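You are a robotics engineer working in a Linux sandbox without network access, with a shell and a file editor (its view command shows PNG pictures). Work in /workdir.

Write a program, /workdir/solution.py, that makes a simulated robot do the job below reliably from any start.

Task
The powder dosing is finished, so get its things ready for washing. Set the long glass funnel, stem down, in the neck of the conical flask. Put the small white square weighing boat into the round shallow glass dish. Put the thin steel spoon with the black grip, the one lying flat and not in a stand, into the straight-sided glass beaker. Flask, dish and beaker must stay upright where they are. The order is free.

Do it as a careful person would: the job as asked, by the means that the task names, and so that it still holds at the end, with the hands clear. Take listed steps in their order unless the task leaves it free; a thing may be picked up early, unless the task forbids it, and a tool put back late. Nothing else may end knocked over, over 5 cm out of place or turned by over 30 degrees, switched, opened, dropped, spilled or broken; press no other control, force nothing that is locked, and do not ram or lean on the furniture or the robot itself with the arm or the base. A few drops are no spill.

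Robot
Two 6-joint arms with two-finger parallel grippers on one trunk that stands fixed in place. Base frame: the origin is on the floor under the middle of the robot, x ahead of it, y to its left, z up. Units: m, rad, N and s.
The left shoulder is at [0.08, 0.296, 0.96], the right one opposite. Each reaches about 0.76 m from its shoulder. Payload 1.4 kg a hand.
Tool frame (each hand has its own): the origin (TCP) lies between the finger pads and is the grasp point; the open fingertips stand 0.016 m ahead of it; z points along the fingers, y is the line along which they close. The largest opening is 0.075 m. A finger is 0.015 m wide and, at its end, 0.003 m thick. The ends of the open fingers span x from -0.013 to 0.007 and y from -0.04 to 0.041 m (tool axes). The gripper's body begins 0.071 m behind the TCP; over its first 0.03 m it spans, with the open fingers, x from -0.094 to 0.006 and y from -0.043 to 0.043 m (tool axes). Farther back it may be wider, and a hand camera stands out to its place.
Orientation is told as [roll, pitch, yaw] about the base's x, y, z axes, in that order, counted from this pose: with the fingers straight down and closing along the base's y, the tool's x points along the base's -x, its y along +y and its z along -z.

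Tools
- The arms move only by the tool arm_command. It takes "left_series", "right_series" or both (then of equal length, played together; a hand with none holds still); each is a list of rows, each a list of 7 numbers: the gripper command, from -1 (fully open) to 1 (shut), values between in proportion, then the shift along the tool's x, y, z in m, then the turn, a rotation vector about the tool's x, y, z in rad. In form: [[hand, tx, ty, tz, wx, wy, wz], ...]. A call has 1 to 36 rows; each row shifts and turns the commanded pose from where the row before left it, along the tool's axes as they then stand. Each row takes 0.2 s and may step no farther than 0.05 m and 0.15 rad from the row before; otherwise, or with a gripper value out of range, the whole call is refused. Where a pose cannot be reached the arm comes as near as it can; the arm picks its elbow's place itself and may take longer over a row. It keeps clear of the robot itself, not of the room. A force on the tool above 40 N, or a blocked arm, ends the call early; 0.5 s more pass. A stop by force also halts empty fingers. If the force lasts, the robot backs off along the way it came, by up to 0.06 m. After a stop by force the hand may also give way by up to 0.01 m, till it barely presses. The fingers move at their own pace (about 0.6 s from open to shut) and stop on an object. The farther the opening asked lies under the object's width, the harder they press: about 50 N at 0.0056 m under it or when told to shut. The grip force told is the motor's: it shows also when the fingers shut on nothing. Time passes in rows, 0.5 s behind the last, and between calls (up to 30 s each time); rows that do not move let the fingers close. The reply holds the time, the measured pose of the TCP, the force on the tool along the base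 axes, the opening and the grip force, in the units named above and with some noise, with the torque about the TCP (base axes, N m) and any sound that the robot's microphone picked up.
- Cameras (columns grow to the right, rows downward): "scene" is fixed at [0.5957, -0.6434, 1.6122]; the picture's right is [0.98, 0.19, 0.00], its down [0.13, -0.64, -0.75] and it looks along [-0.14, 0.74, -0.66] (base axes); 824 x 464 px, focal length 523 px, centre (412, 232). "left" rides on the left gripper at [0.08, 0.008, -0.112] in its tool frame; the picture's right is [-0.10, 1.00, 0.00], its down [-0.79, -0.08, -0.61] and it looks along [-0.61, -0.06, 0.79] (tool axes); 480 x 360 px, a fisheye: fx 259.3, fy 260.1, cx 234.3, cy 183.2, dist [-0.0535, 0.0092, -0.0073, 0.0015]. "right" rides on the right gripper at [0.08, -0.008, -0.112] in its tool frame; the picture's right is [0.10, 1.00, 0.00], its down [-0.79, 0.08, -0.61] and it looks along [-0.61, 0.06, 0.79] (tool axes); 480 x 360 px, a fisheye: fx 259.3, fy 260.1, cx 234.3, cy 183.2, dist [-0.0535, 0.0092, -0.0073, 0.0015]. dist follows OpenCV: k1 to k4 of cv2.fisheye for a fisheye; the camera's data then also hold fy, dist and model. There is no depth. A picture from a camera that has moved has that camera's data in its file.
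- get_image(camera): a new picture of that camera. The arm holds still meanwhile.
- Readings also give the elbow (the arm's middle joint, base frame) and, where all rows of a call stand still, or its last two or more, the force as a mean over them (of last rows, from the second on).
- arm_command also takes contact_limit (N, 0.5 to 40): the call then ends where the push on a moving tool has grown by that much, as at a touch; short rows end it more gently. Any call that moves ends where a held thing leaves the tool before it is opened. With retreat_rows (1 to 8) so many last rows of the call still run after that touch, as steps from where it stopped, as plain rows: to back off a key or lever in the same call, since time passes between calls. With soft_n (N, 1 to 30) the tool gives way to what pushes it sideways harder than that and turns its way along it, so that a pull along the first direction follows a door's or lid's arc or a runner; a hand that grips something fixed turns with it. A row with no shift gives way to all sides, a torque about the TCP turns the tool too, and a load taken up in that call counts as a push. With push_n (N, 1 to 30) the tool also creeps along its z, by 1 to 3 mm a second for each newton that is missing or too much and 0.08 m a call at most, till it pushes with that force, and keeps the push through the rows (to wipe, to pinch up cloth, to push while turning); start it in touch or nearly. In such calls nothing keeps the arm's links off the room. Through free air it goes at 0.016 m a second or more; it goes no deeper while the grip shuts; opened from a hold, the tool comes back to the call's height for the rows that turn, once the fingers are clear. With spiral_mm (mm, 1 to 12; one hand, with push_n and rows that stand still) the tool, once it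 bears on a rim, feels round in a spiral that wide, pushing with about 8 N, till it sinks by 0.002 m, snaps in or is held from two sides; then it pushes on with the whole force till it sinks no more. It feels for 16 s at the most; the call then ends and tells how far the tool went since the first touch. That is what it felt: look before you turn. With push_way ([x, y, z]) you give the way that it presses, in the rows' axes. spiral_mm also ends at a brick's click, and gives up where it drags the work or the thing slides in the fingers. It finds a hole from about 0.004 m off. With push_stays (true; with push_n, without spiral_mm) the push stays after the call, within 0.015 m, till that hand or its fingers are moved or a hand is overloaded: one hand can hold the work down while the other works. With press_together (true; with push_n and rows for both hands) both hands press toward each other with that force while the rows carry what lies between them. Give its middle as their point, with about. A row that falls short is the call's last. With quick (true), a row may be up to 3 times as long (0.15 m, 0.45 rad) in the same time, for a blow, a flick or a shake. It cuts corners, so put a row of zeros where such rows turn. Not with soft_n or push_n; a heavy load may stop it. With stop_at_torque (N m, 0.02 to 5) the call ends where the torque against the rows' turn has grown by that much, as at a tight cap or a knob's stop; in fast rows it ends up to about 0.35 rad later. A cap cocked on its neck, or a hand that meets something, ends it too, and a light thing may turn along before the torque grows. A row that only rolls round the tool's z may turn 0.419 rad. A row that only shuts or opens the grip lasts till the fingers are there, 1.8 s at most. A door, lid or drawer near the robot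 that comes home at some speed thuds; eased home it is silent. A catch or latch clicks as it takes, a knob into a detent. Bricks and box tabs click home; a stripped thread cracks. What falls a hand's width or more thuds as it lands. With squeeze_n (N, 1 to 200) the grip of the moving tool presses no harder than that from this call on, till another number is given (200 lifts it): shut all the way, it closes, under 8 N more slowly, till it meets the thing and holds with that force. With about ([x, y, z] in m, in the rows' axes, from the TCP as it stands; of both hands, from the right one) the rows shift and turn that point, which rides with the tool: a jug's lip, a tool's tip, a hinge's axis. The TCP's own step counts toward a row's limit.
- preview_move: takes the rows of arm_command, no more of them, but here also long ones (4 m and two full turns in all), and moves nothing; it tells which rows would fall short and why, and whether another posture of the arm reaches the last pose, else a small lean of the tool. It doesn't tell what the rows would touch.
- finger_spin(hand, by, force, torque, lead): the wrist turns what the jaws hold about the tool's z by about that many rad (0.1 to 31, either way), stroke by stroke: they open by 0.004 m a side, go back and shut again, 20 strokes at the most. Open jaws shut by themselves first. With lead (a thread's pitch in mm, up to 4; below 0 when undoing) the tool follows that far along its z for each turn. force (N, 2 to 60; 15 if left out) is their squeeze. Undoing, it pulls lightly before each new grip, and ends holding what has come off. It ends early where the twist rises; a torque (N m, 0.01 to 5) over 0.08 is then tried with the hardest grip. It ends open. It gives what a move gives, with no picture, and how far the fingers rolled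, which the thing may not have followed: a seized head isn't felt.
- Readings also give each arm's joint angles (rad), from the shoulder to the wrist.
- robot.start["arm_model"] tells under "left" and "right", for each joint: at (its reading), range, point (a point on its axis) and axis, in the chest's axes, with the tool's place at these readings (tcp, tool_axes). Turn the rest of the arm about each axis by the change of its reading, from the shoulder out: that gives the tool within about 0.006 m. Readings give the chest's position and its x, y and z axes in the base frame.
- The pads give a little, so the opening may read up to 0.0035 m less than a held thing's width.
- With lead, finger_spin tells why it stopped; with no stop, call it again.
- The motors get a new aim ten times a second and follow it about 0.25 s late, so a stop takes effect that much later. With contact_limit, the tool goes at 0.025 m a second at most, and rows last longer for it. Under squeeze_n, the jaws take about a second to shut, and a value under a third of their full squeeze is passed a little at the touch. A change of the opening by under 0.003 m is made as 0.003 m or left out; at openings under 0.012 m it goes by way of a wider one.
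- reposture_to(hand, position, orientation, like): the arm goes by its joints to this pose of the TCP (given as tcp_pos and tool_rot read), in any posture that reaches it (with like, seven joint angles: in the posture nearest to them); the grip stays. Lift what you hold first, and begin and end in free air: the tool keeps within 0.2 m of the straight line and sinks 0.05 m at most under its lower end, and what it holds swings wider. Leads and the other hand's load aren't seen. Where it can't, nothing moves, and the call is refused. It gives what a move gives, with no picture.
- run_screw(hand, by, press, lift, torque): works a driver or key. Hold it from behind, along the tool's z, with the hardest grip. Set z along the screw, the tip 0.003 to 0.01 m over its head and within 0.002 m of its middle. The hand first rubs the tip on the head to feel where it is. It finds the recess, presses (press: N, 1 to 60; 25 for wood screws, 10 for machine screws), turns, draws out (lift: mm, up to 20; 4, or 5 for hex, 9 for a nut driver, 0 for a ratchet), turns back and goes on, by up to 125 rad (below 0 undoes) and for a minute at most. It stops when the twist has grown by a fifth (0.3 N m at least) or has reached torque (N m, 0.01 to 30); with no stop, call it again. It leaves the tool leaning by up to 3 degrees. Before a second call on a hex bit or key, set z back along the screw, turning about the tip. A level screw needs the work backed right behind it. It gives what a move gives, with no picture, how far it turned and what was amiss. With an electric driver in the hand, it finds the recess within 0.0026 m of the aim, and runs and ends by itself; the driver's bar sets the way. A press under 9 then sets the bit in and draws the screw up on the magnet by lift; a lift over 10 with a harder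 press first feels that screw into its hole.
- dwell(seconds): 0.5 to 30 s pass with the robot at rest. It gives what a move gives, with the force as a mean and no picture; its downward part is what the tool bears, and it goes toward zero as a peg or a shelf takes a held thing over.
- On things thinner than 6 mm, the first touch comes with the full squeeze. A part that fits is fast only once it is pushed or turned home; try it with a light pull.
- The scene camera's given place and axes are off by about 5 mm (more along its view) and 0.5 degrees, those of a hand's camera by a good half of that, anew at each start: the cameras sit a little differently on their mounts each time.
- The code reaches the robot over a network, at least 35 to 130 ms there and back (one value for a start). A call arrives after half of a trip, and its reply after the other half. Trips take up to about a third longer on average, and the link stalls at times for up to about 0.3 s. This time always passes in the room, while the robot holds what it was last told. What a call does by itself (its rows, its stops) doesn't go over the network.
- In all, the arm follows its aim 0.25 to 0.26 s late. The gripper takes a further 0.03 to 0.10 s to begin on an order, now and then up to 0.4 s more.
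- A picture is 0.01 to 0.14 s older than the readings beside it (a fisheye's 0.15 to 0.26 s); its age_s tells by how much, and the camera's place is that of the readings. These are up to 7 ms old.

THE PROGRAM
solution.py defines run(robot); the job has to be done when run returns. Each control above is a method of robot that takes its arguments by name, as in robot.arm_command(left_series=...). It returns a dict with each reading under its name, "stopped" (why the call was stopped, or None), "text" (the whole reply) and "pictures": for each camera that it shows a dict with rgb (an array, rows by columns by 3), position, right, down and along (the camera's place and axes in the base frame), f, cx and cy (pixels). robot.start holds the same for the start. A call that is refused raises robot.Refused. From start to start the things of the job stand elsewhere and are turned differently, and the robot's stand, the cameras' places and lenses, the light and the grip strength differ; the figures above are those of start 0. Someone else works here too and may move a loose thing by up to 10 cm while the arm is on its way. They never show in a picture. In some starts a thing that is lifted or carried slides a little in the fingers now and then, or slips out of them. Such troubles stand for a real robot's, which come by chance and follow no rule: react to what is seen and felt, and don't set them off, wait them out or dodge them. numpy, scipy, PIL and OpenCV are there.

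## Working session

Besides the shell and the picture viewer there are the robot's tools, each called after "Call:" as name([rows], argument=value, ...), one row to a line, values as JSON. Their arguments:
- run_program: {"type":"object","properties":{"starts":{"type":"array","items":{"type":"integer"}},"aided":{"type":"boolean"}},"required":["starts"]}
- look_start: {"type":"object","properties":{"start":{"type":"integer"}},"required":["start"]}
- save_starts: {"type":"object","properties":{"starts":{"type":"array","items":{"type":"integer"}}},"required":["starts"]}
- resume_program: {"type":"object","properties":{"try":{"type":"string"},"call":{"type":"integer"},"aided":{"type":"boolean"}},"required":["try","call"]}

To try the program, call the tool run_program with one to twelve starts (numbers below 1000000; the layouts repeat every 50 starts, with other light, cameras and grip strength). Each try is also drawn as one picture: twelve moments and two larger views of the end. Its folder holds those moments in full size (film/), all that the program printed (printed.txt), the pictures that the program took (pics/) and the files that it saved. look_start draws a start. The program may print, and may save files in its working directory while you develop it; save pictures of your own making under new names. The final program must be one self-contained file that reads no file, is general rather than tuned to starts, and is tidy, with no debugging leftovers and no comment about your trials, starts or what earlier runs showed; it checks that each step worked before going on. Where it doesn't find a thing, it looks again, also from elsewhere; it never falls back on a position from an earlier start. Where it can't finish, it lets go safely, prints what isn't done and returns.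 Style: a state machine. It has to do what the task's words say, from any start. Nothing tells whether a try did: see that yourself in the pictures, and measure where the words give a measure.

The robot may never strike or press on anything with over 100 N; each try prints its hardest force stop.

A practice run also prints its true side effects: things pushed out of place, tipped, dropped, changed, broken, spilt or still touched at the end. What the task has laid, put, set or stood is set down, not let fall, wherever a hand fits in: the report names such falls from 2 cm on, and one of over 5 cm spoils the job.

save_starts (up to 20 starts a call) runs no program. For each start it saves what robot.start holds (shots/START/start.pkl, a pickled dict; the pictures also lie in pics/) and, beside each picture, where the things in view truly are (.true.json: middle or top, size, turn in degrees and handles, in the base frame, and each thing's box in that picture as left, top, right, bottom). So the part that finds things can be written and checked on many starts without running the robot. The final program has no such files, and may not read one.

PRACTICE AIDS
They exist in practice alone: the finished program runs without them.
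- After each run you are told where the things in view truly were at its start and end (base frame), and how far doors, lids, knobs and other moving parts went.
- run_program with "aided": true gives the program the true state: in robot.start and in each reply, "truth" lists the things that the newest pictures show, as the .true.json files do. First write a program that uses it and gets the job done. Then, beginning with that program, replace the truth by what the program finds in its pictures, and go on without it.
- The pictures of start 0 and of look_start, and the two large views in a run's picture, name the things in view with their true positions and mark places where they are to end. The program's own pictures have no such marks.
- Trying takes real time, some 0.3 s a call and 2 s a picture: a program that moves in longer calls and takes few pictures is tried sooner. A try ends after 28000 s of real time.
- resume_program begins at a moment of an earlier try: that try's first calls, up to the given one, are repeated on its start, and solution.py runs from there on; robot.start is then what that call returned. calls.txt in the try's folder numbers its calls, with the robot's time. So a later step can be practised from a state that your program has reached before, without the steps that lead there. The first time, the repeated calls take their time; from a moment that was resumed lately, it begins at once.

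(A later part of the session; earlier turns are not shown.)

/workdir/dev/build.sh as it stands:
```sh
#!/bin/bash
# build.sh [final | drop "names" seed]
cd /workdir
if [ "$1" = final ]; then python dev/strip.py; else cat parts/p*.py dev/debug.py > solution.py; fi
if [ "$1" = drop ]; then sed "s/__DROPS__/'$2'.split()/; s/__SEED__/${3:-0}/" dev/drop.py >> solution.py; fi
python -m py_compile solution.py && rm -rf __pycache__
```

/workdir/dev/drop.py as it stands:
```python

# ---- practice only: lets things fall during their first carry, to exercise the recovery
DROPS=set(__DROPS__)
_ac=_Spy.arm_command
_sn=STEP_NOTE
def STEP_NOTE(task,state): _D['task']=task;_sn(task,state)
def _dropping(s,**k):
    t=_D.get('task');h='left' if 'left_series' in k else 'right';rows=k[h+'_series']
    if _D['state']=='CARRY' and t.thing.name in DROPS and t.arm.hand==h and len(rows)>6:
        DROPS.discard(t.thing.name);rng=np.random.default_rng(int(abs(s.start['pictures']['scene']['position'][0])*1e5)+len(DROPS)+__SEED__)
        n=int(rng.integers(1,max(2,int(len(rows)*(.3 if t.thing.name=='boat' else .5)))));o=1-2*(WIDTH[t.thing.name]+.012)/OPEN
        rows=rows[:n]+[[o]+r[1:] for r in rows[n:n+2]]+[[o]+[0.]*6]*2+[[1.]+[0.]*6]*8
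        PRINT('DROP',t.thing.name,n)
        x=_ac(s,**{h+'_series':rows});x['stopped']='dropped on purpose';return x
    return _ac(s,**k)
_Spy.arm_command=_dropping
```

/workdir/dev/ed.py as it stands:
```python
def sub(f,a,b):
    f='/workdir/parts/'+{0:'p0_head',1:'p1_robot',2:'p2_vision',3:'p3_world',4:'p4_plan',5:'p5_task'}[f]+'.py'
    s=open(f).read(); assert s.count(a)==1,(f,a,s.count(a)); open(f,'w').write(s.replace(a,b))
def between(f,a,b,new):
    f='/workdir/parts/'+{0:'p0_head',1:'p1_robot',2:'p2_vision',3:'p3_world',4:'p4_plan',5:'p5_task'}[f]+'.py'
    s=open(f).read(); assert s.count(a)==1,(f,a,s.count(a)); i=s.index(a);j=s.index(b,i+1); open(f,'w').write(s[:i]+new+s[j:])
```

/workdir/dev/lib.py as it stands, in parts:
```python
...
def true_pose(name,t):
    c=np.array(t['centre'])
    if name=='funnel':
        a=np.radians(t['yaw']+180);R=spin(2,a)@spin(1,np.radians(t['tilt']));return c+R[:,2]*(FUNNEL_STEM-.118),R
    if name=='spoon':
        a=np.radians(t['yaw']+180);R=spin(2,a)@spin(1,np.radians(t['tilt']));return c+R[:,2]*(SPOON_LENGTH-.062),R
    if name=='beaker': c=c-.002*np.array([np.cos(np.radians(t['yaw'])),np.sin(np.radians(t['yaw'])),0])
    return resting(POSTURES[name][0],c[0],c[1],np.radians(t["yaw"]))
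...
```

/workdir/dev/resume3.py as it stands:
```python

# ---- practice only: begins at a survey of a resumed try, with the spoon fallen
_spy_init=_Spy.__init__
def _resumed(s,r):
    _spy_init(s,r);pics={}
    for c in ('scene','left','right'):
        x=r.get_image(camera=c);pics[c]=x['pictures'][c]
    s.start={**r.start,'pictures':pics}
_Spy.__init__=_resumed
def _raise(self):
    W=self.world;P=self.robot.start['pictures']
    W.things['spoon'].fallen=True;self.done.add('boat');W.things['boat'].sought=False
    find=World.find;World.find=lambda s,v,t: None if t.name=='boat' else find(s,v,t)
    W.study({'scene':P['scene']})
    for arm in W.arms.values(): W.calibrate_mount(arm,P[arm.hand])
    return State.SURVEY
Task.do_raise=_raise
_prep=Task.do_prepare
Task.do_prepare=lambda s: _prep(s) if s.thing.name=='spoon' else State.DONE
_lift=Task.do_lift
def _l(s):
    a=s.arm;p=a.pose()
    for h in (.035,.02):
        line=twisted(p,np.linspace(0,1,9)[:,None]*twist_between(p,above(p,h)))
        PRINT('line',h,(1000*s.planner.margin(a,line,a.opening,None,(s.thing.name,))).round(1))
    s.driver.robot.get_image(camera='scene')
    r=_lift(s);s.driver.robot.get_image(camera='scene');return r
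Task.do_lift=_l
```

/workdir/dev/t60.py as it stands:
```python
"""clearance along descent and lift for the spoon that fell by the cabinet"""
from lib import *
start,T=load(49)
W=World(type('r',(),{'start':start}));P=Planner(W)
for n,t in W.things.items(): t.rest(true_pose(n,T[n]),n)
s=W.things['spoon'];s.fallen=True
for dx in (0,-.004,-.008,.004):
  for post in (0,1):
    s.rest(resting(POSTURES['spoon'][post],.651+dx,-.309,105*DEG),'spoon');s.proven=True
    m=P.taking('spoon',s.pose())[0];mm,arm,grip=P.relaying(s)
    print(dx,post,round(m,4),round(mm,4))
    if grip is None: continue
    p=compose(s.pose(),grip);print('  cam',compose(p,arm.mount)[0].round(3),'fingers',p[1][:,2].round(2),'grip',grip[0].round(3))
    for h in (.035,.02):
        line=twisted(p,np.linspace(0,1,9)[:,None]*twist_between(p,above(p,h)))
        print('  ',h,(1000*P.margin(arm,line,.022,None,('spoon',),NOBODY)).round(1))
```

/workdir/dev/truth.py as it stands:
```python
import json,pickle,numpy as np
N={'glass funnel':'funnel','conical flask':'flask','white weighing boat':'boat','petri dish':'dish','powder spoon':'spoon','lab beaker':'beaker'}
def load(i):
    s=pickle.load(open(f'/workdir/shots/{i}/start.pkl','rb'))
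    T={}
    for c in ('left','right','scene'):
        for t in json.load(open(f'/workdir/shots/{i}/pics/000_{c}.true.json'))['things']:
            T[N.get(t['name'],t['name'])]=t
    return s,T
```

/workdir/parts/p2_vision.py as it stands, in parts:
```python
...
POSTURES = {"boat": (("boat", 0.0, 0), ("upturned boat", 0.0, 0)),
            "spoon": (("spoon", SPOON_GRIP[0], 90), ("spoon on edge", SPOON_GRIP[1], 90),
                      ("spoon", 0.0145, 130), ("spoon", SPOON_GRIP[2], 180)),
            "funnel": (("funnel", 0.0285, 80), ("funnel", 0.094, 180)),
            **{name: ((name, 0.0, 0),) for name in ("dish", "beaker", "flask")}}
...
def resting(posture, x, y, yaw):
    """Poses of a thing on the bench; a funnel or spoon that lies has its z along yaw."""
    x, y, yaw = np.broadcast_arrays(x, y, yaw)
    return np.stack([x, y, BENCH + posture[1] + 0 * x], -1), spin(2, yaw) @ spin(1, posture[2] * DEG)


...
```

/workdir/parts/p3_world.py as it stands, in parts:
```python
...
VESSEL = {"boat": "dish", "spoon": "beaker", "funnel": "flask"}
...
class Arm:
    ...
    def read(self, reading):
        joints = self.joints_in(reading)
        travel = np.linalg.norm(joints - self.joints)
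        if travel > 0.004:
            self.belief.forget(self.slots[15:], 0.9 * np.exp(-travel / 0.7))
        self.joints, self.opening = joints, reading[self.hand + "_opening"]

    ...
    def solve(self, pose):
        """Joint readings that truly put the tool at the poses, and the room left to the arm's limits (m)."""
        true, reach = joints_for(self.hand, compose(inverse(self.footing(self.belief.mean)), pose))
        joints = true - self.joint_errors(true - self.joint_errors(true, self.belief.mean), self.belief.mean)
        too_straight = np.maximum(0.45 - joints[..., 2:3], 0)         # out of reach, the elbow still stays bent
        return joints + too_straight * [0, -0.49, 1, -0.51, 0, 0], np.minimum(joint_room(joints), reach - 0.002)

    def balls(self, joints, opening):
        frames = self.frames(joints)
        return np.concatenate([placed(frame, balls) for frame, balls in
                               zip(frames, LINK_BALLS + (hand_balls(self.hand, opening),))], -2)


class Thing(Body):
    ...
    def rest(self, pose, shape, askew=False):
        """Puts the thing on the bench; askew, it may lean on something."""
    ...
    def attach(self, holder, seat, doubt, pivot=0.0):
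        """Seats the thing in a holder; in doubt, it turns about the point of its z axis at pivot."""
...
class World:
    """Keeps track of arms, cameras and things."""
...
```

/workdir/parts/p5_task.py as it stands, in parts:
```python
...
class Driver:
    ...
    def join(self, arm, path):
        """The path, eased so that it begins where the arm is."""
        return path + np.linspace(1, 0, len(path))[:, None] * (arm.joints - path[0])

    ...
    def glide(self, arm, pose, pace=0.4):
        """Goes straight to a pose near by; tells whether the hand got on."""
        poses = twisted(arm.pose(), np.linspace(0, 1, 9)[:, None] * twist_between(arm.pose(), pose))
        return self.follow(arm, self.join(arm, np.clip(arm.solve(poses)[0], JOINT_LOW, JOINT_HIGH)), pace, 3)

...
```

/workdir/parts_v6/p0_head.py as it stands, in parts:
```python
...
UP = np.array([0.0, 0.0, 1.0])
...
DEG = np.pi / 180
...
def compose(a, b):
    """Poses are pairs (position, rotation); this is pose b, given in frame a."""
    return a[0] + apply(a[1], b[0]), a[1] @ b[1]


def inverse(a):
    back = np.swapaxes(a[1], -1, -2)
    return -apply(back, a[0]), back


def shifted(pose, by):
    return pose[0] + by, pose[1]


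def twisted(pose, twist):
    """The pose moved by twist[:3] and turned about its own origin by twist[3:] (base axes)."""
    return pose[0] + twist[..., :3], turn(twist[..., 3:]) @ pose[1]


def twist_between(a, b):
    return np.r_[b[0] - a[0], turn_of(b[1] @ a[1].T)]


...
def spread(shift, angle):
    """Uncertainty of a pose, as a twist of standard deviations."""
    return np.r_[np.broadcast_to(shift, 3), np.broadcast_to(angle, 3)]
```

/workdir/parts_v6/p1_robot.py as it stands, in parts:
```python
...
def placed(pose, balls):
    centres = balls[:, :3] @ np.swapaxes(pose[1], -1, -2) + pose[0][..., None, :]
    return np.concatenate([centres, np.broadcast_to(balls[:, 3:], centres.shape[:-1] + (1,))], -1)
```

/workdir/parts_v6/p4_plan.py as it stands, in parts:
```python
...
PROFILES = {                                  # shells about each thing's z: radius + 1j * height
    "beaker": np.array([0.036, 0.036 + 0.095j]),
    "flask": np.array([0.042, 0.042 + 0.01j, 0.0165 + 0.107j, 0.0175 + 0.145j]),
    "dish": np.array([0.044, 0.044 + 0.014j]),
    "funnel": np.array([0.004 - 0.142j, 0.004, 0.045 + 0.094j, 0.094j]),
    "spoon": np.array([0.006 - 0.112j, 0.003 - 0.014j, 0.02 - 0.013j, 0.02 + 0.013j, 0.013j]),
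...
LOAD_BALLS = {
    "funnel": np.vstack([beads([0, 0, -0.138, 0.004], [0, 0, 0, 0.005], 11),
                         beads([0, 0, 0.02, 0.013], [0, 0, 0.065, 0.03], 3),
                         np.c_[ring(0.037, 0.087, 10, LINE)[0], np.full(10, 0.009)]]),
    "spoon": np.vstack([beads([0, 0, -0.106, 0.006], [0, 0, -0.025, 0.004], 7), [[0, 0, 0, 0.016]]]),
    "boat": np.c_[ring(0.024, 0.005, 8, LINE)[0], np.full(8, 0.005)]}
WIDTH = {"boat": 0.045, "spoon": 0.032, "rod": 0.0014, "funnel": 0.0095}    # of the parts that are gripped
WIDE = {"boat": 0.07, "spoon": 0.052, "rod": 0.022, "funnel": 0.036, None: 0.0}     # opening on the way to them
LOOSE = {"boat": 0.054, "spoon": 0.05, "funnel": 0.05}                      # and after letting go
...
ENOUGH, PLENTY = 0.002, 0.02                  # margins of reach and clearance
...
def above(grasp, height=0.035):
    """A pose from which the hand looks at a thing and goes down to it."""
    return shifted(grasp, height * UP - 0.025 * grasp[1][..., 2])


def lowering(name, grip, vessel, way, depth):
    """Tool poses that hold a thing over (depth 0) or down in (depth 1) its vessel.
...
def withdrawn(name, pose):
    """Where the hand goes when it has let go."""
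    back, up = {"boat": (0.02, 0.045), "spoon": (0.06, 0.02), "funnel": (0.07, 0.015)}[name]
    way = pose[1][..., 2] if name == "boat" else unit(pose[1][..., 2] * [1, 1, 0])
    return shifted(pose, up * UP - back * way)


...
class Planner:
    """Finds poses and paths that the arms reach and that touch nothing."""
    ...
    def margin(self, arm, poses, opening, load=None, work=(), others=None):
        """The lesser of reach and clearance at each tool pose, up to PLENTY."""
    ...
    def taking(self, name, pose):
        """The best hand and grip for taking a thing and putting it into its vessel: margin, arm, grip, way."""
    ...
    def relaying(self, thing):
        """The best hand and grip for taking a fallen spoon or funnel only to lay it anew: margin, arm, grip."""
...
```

```bash
cd /workdir/dev; cp -r ../parts ../parts_v7; cat > e_.py <<'E'
from ed import sub
sub(4,'''def above(grasp, height=0.035):
    """A pose from which the hand looks at a thing and goes down to it."""
    return shifted(grasp, height * UP - 0.025 * grasp[1][..., 2])
''','''def above(grasp, height=0.035, share=1.0):
    """A pose from which the hand looks at a thing and goes down to it, or a share of the way there."""
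    return shifted(grasp, share * (height * UP - 0.025 * grasp[1][..., 2]))
''')
sub(4,'''    def placing(self, arm, name, grip, others=None):
''','''    def passage(self, arm, starts, ends, *conditions):
        """The least margin on the straight ways between poses that are turned alike."""
        return np.min([self.margin(arm, (position, starts[1]), *conditions)
                       for position in np.linspace(starts[0], ends[0], 4)], 0)

    def placing(self, arm, name, grip, others=None):
''')
sub(4,'''        margin = np.minimum(*(self.margin(arm, pose, LOOSE[name], None, work, others)
                              for pose in (last, withdrawn(name, last))))
''','''        margin = self.passage(arm, last, withdrawn(name, last), LOOSE[name], None, work, others)
''')
sub(4,'''        """The margin of grasps on the way down and while the fingers close."""
        stages = [(above(grasps), WIDE[part])]
        stages += [(grasps, opening) for opening in np.linspace(WIDE[part], WIDTH[part], 3)]
        return np.min([self.margin(arm, poses, opening, None, (name,), others) for poses, opening in stages], 0)
''','''        """The margin of grasps on the way down and back, and while the fingers close."""
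        conditions = None, (name,), others
        closing = [self.margin(arm, grasps, opening, *conditions)
                   for opening in np.linspace(WIDE[part], WIDTH[part], 3)[1:]]
        return np.min([self.passage(arm, above(grasps), grasps, WIDE[part], *conditions), *closing], 0)
''')
sub(4,'''        margin = np.minimum(*(self.margin(arm, each, WIDE[part], (name, inverse(grip)), (name,), others)
                              for each in (poses, above(poses))))
''','''        margin = self.passage(arm, above(poses), poses, WIDE[part], (name, inverse(grip)), (name,), others)
''')
sub(4,'''            margins = np.min([self.margin(arm, poses, 0.0, None, ("boat", "dish"), NOBODY)
                              for poses in (above(start), start, end)], 0)
''','''            margins = np.min([self.passage(arm, start, poses, 0.0, None, ("boat", "dish"), NOBODY)
                              for poses in (above(start), end)], 0)
''')
sub(4,'''            gaps[..., :count] = np.minimum(gaps[..., :count], apart + (leeway if count else 0))
''','''            apart += leeway if count else -BERTH.get(thing.name, 0)
            gaps[..., :count] = np.minimum(gaps[..., :count], apart)
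''')
sub(4,'''NOBODY = np.zeros((0, 4))''','''BERTH = {"beaker": 0.004, "flask": 0.004}     # further distance kept from what a touch would tip over
NOBODY = np.zeros((0, 4))''')
sub(5,'''self.driver.glide(arm, twisted(planned, share * twist_between(planned, above(planned))))''','''self.driver.glide(arm, above(planned, share=share))''')
sub(5,'''self.driver.glide(self.arm, above(self.arm.pose(), 0.02))''','''self.driver.glide(self.arm, above(self.arm.pose(), share=0.75))''')
E
python e_.py; python t60.py | head -12; cat > t61.py <<'E'
"""nominal margins on all layouts: t61.py PARTSDIR"""
import sys,glob,numpy as np,lib,time
from truth import load
G={};exec(''.join(open(f).read() for f in sorted(glob.glob(f'/workdir/{sys.argv[1]}/p*.py'))),G);globals().update({k:v for k,v in G.items() if not k.startswith('__')})
out=[];t0=time.time()
for i in range(50):
    start,T=load(i);W=World(type('r',(),{'start':start}));P=Planner(W)
    for n,t in W.things.items(): t.rest(lib.true_pose(n,T[n]),n)
    row=[]
    for n in VESSEL:
        t=W.things[n];v=W.things[VESSEL[n]];m,arm,grip,way=P.taking(n,t.pose())
        if grip is None: row+=[-99,-99];continue
        p=compose(t.pose(),grip);line=twisted(p,np.linspace(0,1,9)[:,None]*twist_between(p,above(p)))
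        b=arm.balls(arm.solve(line)[0],WIDE[n]);d=9
        for k in('beaker','flask'):
            pr=PROFILES[k];l=b[...,:3]-W.things[k].pose()[0];f=(np.hypot(l[...,0],l[...,1])+1j*l[...,2])[...,None]-pr[:-1];st=np.diff(pr)
            d=min(d,(np.abs(f-np.clip((f/st).real,0,1)*st).min(-1)-b[...,3]).min())
        row+=[m*1000,d*1000]
        t.attach(v,compose(inverse(v.pose()),compose(lowering(n,grip,v.pose()[0],way,1),inverse(grip))),spread(.001,.01))
    out.append(row)
np.save(f'/tmp/m_{sys.argv[1]}.npy',out);print(round(time.time()-t0))
E
python t61.py parts_v7 & python t61.py parts; wait; python - <<'E'
import numpy as np
a,b=np.load('/tmp/m_parts_v7.npy'),np.load('/tmp/m_parts.npy')
print(a.min(0).round(1),b.min(0).round(1))
for i in range(50):
    if abs(a[i]-b[i]).max()>.5 or b[i].min()<5: print(i,a[i].round(0),b[i].round(0))
E
```

```text
0 0 -inf 0.0016
  cam [ 0.603 -0.232  0.955] fingers [ 0.54 -0.52 -0.66] grip [-0.006  0.003 -0.044]
   0.035 [7.5 6.5 4.9 3.1 1.3 1.5 1.  1.7 1.6]
   0.02 [ 7.5  6.5  4.9  3.1  1.3 -0.4 -1.8 -1.4 -1.3]
0 1 -inf 0.0016
  cam [ 0.603 -0.232  0.957] fingers [ 0.54 -0.52 -0.66] grip [-0.006  0.003 -0.044]
   0.035 [7.5 6.5 4.9 3.1 1.6 2.  1.4 1.7 2. ]
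   0.02 [ 7.5  6.5  4.9  3.1  1.3 -0.4 -1.2 -0.3 -1.1]
-0.004 0 -inf -inf
-0.004 1 -inf 0.0005
  cam [ 0.581 -0.452  0.993] fingers [ 0.84  0.22 -0.5 ] grip [-0.005  0.009 -0.042]
   0.035 [0.5 1.  1.5 2.2 3.  3.4 4.1 4.3 4.6]
38
57
[  6.7 164.1   0.5   7.3  12.6  20.6] [  6.7 164.1   0.5   7.7  12.6  20.6]
3 [ 20. 238.  16.  16.  15.  48.] [ 20. 238.  12.  16.  15.  48.]
5 [ 20. 388.  14.  17.  14.  93.] [ 20. 388.  13.  17.  14.  93.]
8 [ 12. 234.  15.  16.  15. 109.] [ 12. 234.  13.  17.  15. 109.]
9 [ 20. 315.   7.   7.  15.  21.] [ 20. 315.   4.   8.  15.  21.]
10 [ 20. 297.  18.  18.  14.  92.] [ 20. 297.  18.  28.  14.  92.]
15 [ 20. 407.  17.  17.  14. 122.] [ 20. 407.  13.  17.  14. 122.]
16 [ 18. 327.  13.  13.  15. 111.] [ 18. 327.  11.  15.  15. 111.]
17 [ 18. 302.   1.  15.  14.  64.] [ 18. 302.   1.  15.  14.  64.]
27 [ 20. 360.  14.  15.  14. 137.] [ 20. 360.  11.  15.  14. 137.]
29 [ 18. 404.   9.   9.  15.  75.] [ 18. 404.   8.  12.  15.  75.]
30 [ 20. 406.  12.  15.  15. 140.] [ 20. 406.  13.  17.  15. 140.]
31 [ 20. 338.  15.  16.  14.  50.] [ 20. 338.  12.  16.  14.  50.]
32 [ 18. 217.   8.   8.  14. 124.] [ 18. 217.  13.  18.  14. 124.]
34 [ 20. 451.  11.  11.  15. 126.] [ 20. 451.   8.  16.  15. 126.]
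35 [ 20. 241.  16.  16.  15.  47.] [ 20. 241.  13.  17.  15.  47.]
37 [ 20. 315.  12.  14.  14. 106.] [ 20. 315.  13.  18.  14. 106.]
41 [ 20. 492.  16.  16.  15. 131.] [ 20. 492.  16.  20.  15. 131.]
42 [ 18. 339.  16.  18.  15. 121.] [ 18. 339.  12.  16.  15. 121.]
43 [ 20. 327.   9.   9.  15.  25.] [ 20. 327.  15.  19.  15.  25.]
44 [ 20. 392.   8.  10.  15. 113.] [ 20. 392.  11.  15.  15. 113.]
46 [ 20. 253.  12.  12.  15.  71.] [ 20. 253.   8.  12.  15.  71.]
49 [ 20. 251.  15.  15.  15. 142.] [ 20. 251.  14.  27.  15. 142.]
```

```bash
cd /workdir/dev; cat > t62.py <<'E'
"""feasibility for fallen things: t62.py PARTSDIR"""
import sys,glob,numpy as np,lib,time
from truth import load
G={};exec(''.join(open(f).read() for f in sorted(glob.glob(f'/workdir/{sys.argv[1]}/p*.py'))),G);globals().update({k:v for k,v in G.items() if not k.startswith('__')})
out=[];t0=time.time();rng=np.random.default_rng(1)
for i in list(range(50))*2:
    start,T=load(i);W=World(type('r',(),{'start':start}));P=Planner(W)
    for n,t in W.things.items(): t.rest(lib.true_pose(n,T[n]),n)
    n='spoon';t=W.things[n];a,b=t.pose()[0][:2],W.things[VESSEL[n]].pose()[0][:2]
    while 1:
        c=a+rng.uniform(0,1)*(b-a)+rng.normal(size=2)*.05;yaw=rng.uniform(-np.pi,np.pi)*(1 if rng.random()<.5 else .3)
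        p=resting(POSTURES[n][int(rng.random()<.4)],*c,yaw);B=placed(p,LOAD_BALLS[n])
        if B[:,0].max()<.68 and B[:,0].min()>.34 and all((np.hypot(*(B[:,:2]-W.things[k].pose()[0][:2]).T)-B[:,3]).min()>r for k,r in(('beaker',.036),('flask',.042),('dish',.044),('funnel',.05))): break
    t.rest(p,n);t.fallen=t.proven=True
    m=P.taking(n,p)[0];r=P.relaying(t)[0] if m<ENOUGH else -1
    out.append([i,*c,yaw/DEG,max(m,-.099)*1000,max(r,-.099)*1000,np.linalg.norm(c-b)*1000,*(b-c)])
np.save(f'/tmp/f_{sys.argv[1]}.npy',out);print(round(time.time()-t0))
E
python t62.py parts_v7 & python t62.py parts; wait; python - <<'E'
import numpy as np
np.set_printoptions(suppress=True,precision=2,linewidth=200)
a,b=np.load('/tmp/f_parts_v7.npy'),np.load('/tmp/f_parts.npy')
ma,mb=a[:,4:6].max(1),b[:,4:6].max(1)
print((ma>-2).mean(),(mb>-2).mean(),(ma>2).mean(),(mb>2).mean())
for i in np.flatnonzero(mb<0): print(a[i,:4],a[i,4:6].round(),b[i,4:6].round(),a[i,7:])
E
```

```text
49
106
0.99 0.97 0.97 0.97
[ 34.     0.55  -0.31 175.48] [-99. -99.] [-99. -99.] [ 0.07 -0.06]
[ 25.     0.59  -0.09 109.31] [-99.  -2.] [-99. -99.] [-0.07 -0.11]
[  42.      0.48   -0.28 -144.62] [-99.  -1.] [-99. -99.] [ 0.07 -0.  ]
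```

```bash
cd /workdir; sed -i '/^_prep=/,$d' dev/resume3.py; dev/build.sh; (cd dev; python smoke.py 162 9 17 | grep -v "is in"); cat dev/resume3.py >> solution.py
```

```text
162 t 114 elbow 0.78 real 6
9 t 122 elbow 0.77 real 6
17 t 123 elbow 0.73 real 6
```

Call:
resume_program(try="048_start49", call=52, aided=true)

```text
start 49: the program ran to its end; ended at 1556 s after 719 calls; force stops 0; side effects: beaker tipped; beaker was pushed out of place; picture: runs/051_start49/film.png
truly, at the start (base frame, m): glass funnel middle [0.495, 0.05, 0.934], turned 180.0 degrees; conical flask middle [0.623, -0.121, 0.982], turned 178.0 degrees; white weighing boat middle [0.496, 0.191, 0.915], turned 89.0 degrees; petri dish middle [0.656, 0.153, 0.917], turned 91.0 degrees; powder spoon middle [0.46, -0.15, 0.924], turned -179.0 degrees; lab beaker middle [0.535, -0.241, 0.957], turned -124.0 degrees; balance power key middle [0.677, 0.295, 0.959], slid to -0.0 (shut 0.0, open 0.002); balance front door middle [0.642, 0.47, 1.099], slid to 0.0 (shut 0.0, open 0.16)
truly, at the end (base frame, m): glass funnel middle [0.624, -0.122, 1.029], turned -165.0 degrees; conical flask middle [0.623, -0.121, 0.982], turned 179.0 degrees; white weighing boat middle [0.658, 0.149, 0.919], turned -162.0 degrees; petri dish middle [0.656, 0.153, 0.917], turned 91.0 degrees; powder spoon middle [0.457, -0.318, 0.924], turned -45.0 degrees; lab beaker middle [0.572, -0.423, 0.943], turned -33.0 degrees; balance front door middle [0.642, 0.47, 1.099], slid to 0.0 (shut 0.0, open 0.16); balance power key middle [0.677, 0.295, 0.959], slid to -0.0 (shut 0.0, open 0.002); acrylic cabinet door middle [0.708, -0.332, 1.163], turned to -0.0 degrees (shut 0.0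, open 100.0)
truly, parts that move: balance power key slides from 0 (shut) to 2 (open) mm: -0 at the start, -0 to -0 on the way, -0 at the end; balance front door slides from 0 (shut) to 160 (open) mm: 0 at the start, 0 to 0 on the way, 0 at the end; acrylic cabinet door turns from 0 (shut) to 100 (open) degrees: -0 at the start, -0 to -0 on the way, -0 at the end; middle acrylic tray slides from 0 (shut) to 170 (open) mm: 0 at the start, 0 to 0 on the way, 0 at the end; lower acrylic tray slides from 0 (shut) to 170 (open) mm: 0 at the start, 0 to 0 on the way, 0 at the end; top acrylic tray slides from 0 (shut) to 170 (open) mm: 0 at the start, 0 to 0 on the way, 0 at the end; balance tare key slides from 0 (shut) to 2 (open) mm: -0 at the start, -0 to -0 on the way, -0 at the end; balance calibrate key slides from 0 (shut) to 2 (open) mm: -0 at the start, -0 to -0 on the way, -0 at the end
Could not line the thing up with the vessel's mouth: the funnel does not show
Could not pick the next thing, the hand and the grip: no way to take the spoon as things show
Could not lay the thing on the bench for a new grip: the right arm is held up
Could not line the thing up with the vessel's mouth: the beaker does not show
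Could not line the thing up with the vessel's mouth: the beaker does not show
Could not line the thing up with the vessel's mouth: the beaker does not show
Could not line the thing up with the vessel's mouth: the beaker does not show
Could not line the thing up with the vessel's mouth: the beaker does not show
Could not lay the thing on the bench for a new grip: the right arm is held up
Could not line the thing up with the vessel's mouth: the beaker does not show
Could not line the thing up with the vessel's mouth: the beaker does not show
Could not line the thing up with the vessel's mouth: the beaker does not show
Could not line the thing up with the vessel's mouth: the beaker does not show
Could not line the thing up with the vessel's mouth: the beaker does not show
Could not lift the thing: the right arm stopped: stopped in row 6 (right hand): the held thing left the tool; the commanded pose is now the measured one
Could not line the thing up with the vessel's mouth: the beaker does not show
Could not pick the next thing, the hand and the grip: no way to take the spoon as things show
The boat is in the dish.
NOT DONE: the spoon has not been seen in the beaker.
The funnel is in the flask.
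```

```bash
cd /workdir; grep -n -E "^(==|TROUBLE|spoon|relay|funnel)" runs/051_start49/log.txt | head -48 | cut -c1-150 | tr '\n' '|'; echo; n=$(grep -n "held up" runs/051_start49/log.txt | head -1 | cut -d: -f1); sed -n "$((n-48)),$((n+8))p" runs/051_start49/log.txt | grep -v "cand" | cut -c1-200
```

```text
1:== RAISE call 0|7:== SURVEY call 0|23:== CHOOSE call 3|24:spoon -inf None|25:relay -inf None None|26:funnel 0.014 left|27:== PREPARE call 3|31:== APPROACH call 6|38:== GRASP call 12|52:== LIFT call 20|54:== CARRY call 21|58:== ALIGN call 23|76:TROUBLE the funnel does not show|77:== RECOVER call 38|80:== CARRY call 40|83:== ALIGN call 41|88:== CARRY call 45|90:== LAY_DOWN call 45|102:== SURVEY call 54|151:== CHOOSE call 97|153:spoon -inf None|154:relay -0.0 [-0.0062  0.0016 -0.032 ] [ 0.4253 -0.5211 -0.7399]|155:== APPROACH call 98|161:== GRASP call 103|162:== CHOOSE call 103|165:spoon -inf None|166:relay -inf None None|167:funnel 0.0167 right|168:== PREPARE call 105|172:== APPROACH call 107|177:== GRASP call 111|191:== LIFT call 119|193:== CARRY call 120|197:== ALIGN call 122|207:== LOWER call 130|217:== RELEASE call 138|225:== CHECK call 145|230:== CHOOSE call 148|234:spoon -inf None|235:relay -inf None None|236:TROUBLE no way to take the spoon as things show|237:== RECOVER call 151|238:== SURVEY call 151|281:== CHOOSE call 193|283:spoon -inf None|284:relay -0.0005 [-0.0062  0.0016 -0.032 ] [ 0.4264 -0.5203 -0.7399]|285:== APPROACH call 194|291:== GRASP call 199|
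   r 8 d119.6 t 467.1 o 0.0749 0.1 z 1.0823 short 3 118 
v86 right bea .40 fla .34 dis .33(.5),.31(.5) spo .53(.3) fun .16 |
v87 scene bea .37 fla .48 dis .58 spo .53 fun .35 |
   r 8 d117.1 t 470.7 o 0.0749 0.0 z 1.1257 short 2 114 
   l 12 d196.7 t 473.7 o 0.0746 0.0 z 1.0707 short 3 189 
v88 left fla .45(.3) |
v89 scene bea .38 fla .47 dis .58 spo .53 fun .38 |
   l 12 d196.3 t 477.9 o 0.0746 0.1 z 1.1233 short 3 188 
   r 12 d203.4 t 480.9 o 0.0749 0.0 z 1.0736 short 5 197 
v90 right bea .39 dis .43(.4) spo .48 |
v91 scene bea .38 fla .47 dis .58 spo .51 fun .35 |
== CHOOSE call 193
   r 12 d202.9 t 485.3 o 0.0749 0.0 z 1.1256 short 4 196 
spoon -inf None
relay -0.0005 [-0.0062  0.0016 -0.032 ] [ 0.4264 -0.5203 -0.7399]
== APPROACH call 194
   r 2 d0.0 t 488.8 o 0.0218 0.0 z 1.1255
   r 16 d259.9 t 492.6 o 0.0218 0.1 z 1.0777 short 5 269 
   r 8 d118.7 t 494.8 o 0.0218 0.0 z 0.9914 short 4 121 
v92 scene bea .36(.7) fla .48 dis .58 spo .49 fun .36(.8) |
v93 right bea .21(.3),.08(.3) spo .58 |
== GRASP call 199
   r 6 d26.7 t 497.9 o 0.0218 0.1 z 0.9816 short 12 18  miss [ 1.5 -1.2 12.  -0.1 -1.5 -0.4]
v94 right spo .56 |
   r 8 d40.1 t 500.4 o 0.0218 0.1 z 0.9369 short 12 45  miss [-6.1 -1.2 -9.3 -0.8  2.2 -0. ]
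v95 right spo .48,.52F,.30?,.45?,.40? |
   r 5 d10.3 t 503.2 o 0.0218 0.0 z 0.9383 short 5 5  miss [-4.  -3.2 -1.6 -0.2  0.8 -0.2]
   r 4 d10.0 t 504.6 o 0.0218 0.1 z 0.9421 short 7 12  miss [ 7.2  1.5  0.9  0.3 -1.2  0.2]
   r 4 d13.3 t 506.0 o 0.0218 0.0 z 0.9389 short 3 9  miss [-0.9 -1.9 -1.6  0.1 -0.3 -0.4]
   settled [-0.9 -1.9 -1.6]
   r 8 d0.0 t 508.9 o 0.002 28.8 z 0.9385
== LIFT call 207
   r 8 d36.3 t 511.1 o 0.0022 21.3 z 0.9789 short 2 41  miss [ 2.3  0.5 -0.6  0.1 -0.6  0.3]
== CARRY call 208
== LAY_DOWN call 208
v96 scene bea -.00(.7),.25? fla .52(.9) dis .59 fun .37(.8) spo .05(.8),.04(.7),.19 | spo tip[ 147. -100.  104.] err[ -7. -63. -52.] tilt 90/138
v97 left bea .16(.6),.09(.8),.01gain,.20? fla .31 dis .48(.9) fun .20 | spo tip[ 147. -100.  104.] err[ -7. -63. -52.] tilt 90/138
0.0 0.02 [ 0.4309 -0.4884  0.9351] [-0.1654 -0.6174 -0.7691]
   r 30 d186.9 t 519.6 o 0.0025 22.3 z 0.9927 short 2 256 
   r 10 d55.6 t 522.2 o 0.0022 21.6 z 0.955 short 19 42  miss [-2.1 -2.2 18.2 -0.6 -0.7  0.3]
   r 6 d25.8 t 524.0 o 0.0022 21.8 z 0.9514 short 15 4  miss [-1.  -1.2 14.3  0.1 -1.1  0.4]
   r 5 d13.9 t 525.6 o 0.0022 20.7 z 0.9502 short 14 1 HELD
   r 4 d24.2 t 527.0 o 0.0022 20.9 z 0.9513 miss [-0.9 -1.3 15.1  0.4 -0.8  0.6]
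   settled [-0.6 -1.1 15. ]
   r 2 d0.0 t 528.2 o 0.0222 0.1 z 0.9486
   r 13 d74.2 t 531.4 o 0.0222 0.1 z 0.9941 short 35 49 HELD
   r 7 d37.9 t 533.4 o 0.0222 0.0 z 0.9619
TROUBLE the right arm is held up
== RECOVER call 218
```

```bash
cd /workdir; cp solution.py dev/solution_dev_resume3_backup.py; cp solution_final_v1.py solution.py; md5sum solution.py; wc -l solution.py parts/*; ls runs | tail -15; diff -r parts parts_v7 | head -150
```

```text
f385550c7589921eccc8e8a105a2e351  solution.py
  1722 solution.py
    87 parts/p0_head.py
    83 parts/p1_robot.py
   368 parts/p2_vision.py
   368 parts/p3_world.py
   315 parts/p4_plan.py
   529 parts/p5_task.py
  3472 total
046_start412
046_start421
046_start85
047_start40
047_start41
047_start42
047_start43
047_start44
048_start45
048_start46
048_start47
048_start48
048_start49
049_start49
051_start49
diff -r parts/p4_plan.py parts_v7/p4_plan.py
24d23
< BERTH = {"beaker": 0.004, "flask": 0.004}     # further distance kept from what a touch would tip over
83,85c82,84
< def above(grasp, height=0.035, share=1.0):
<     """A pose from which the hand looks at a thing and goes down to it, or a share of the way there."""
<     return shifted(grasp, share * (height * UP - 0.025 * grasp[1][..., 2]))
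---
> def above(grasp, height=0.035):
>     """A pose from which the hand looks at a thing and goes down to it."""
>     return shifted(grasp, height * UP - 0.025 * grasp[1][..., 2])
160,161c159
<             apart += leeway if count else -BERTH.get(thing.name, 0)
<             gaps[..., :count] = np.minimum(gaps[..., :count], apart)
---
>             gaps[..., :count] = np.minimum(gaps[..., :count], apart + (leeway if count else 0))
179,183d176
<     def passage(self, arm, starts, ends, *conditions):
<         """The least margin on the straight ways between poses that are turned alike."""
<         return np.min([self.margin(arm, (position, starts[1]), *conditions)
<                        for position in np.linspace(starts[0], ends[0], 4)], 0)
< 
192c185,186
<         margin = self.passage(arm, last, withdrawn(name, last), LOOSE[name], None, work, others)
---
>         margin = np.minimum(*(self.margin(arm, pose, LOOSE[name], None, work, others)
>                               for pose in (last, withdrawn(name, last))))
202,206c196,199
<         """The margin of grasps on the way down and back, and while the fingers close."""
<         conditions = None, (name,), others
<         closing = [self.margin(arm, grasps, opening, *conditions)
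<                    for opening in np.linspace(WIDE[part], WIDTH[part], 3)[1:]]
<         return np.min([self.passage(arm, above(grasps), grasps, WIDE[part], *conditions), *closing], 0)
---
>         """The margin of grasps on the way down and while the fingers close."""
>         stages = [(above(grasps), WIDE[part])]
>         stages += [(grasps, opening) for opening in np.linspace(WIDE[part], WIDTH[part], 3)]
>         return np.min([self.margin(arm, poses, opening, None, (name,), others) for poses, opening in stages], 0)
232c225,226
<         margin = self.passage(arm, above(poses), poses, WIDE[part], (name, inverse(grip)), (name,), others)
---
>         margin = np.minimum(*(self.margin(arm, each, WIDE[part], (name, inverse(grip)), (name,), others)
>                               for each in (poses, above(poses))))
265,266c259,260
<             margins = np.min([self.passage(arm, start, poses, 0.0, None, ("boat", "dish"), NOBODY)
<                               for poses in (above(start), end)], 0)
---
>             margins = np.min([self.margin(arm, poses, 0.0, None, ("boat", "dish"), NOBODY)
>                               for poses in (above(start), start, end)], 0)
diff -r parts/p5_task.py parts_v7/p5_task.py
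338c338
<             self.driver.glide(arm, above(planned, share=share))
---
>             self.driver.glide(arm, twisted(planned, share * twist_between(planned, above(planned))))
353c353
<         self.driver.glide(self.arm, above(self.arm.pose(), share=0.75))
---
>         self.driver.glide(self.arm, above(self.arm.pose(), 0.02))
```

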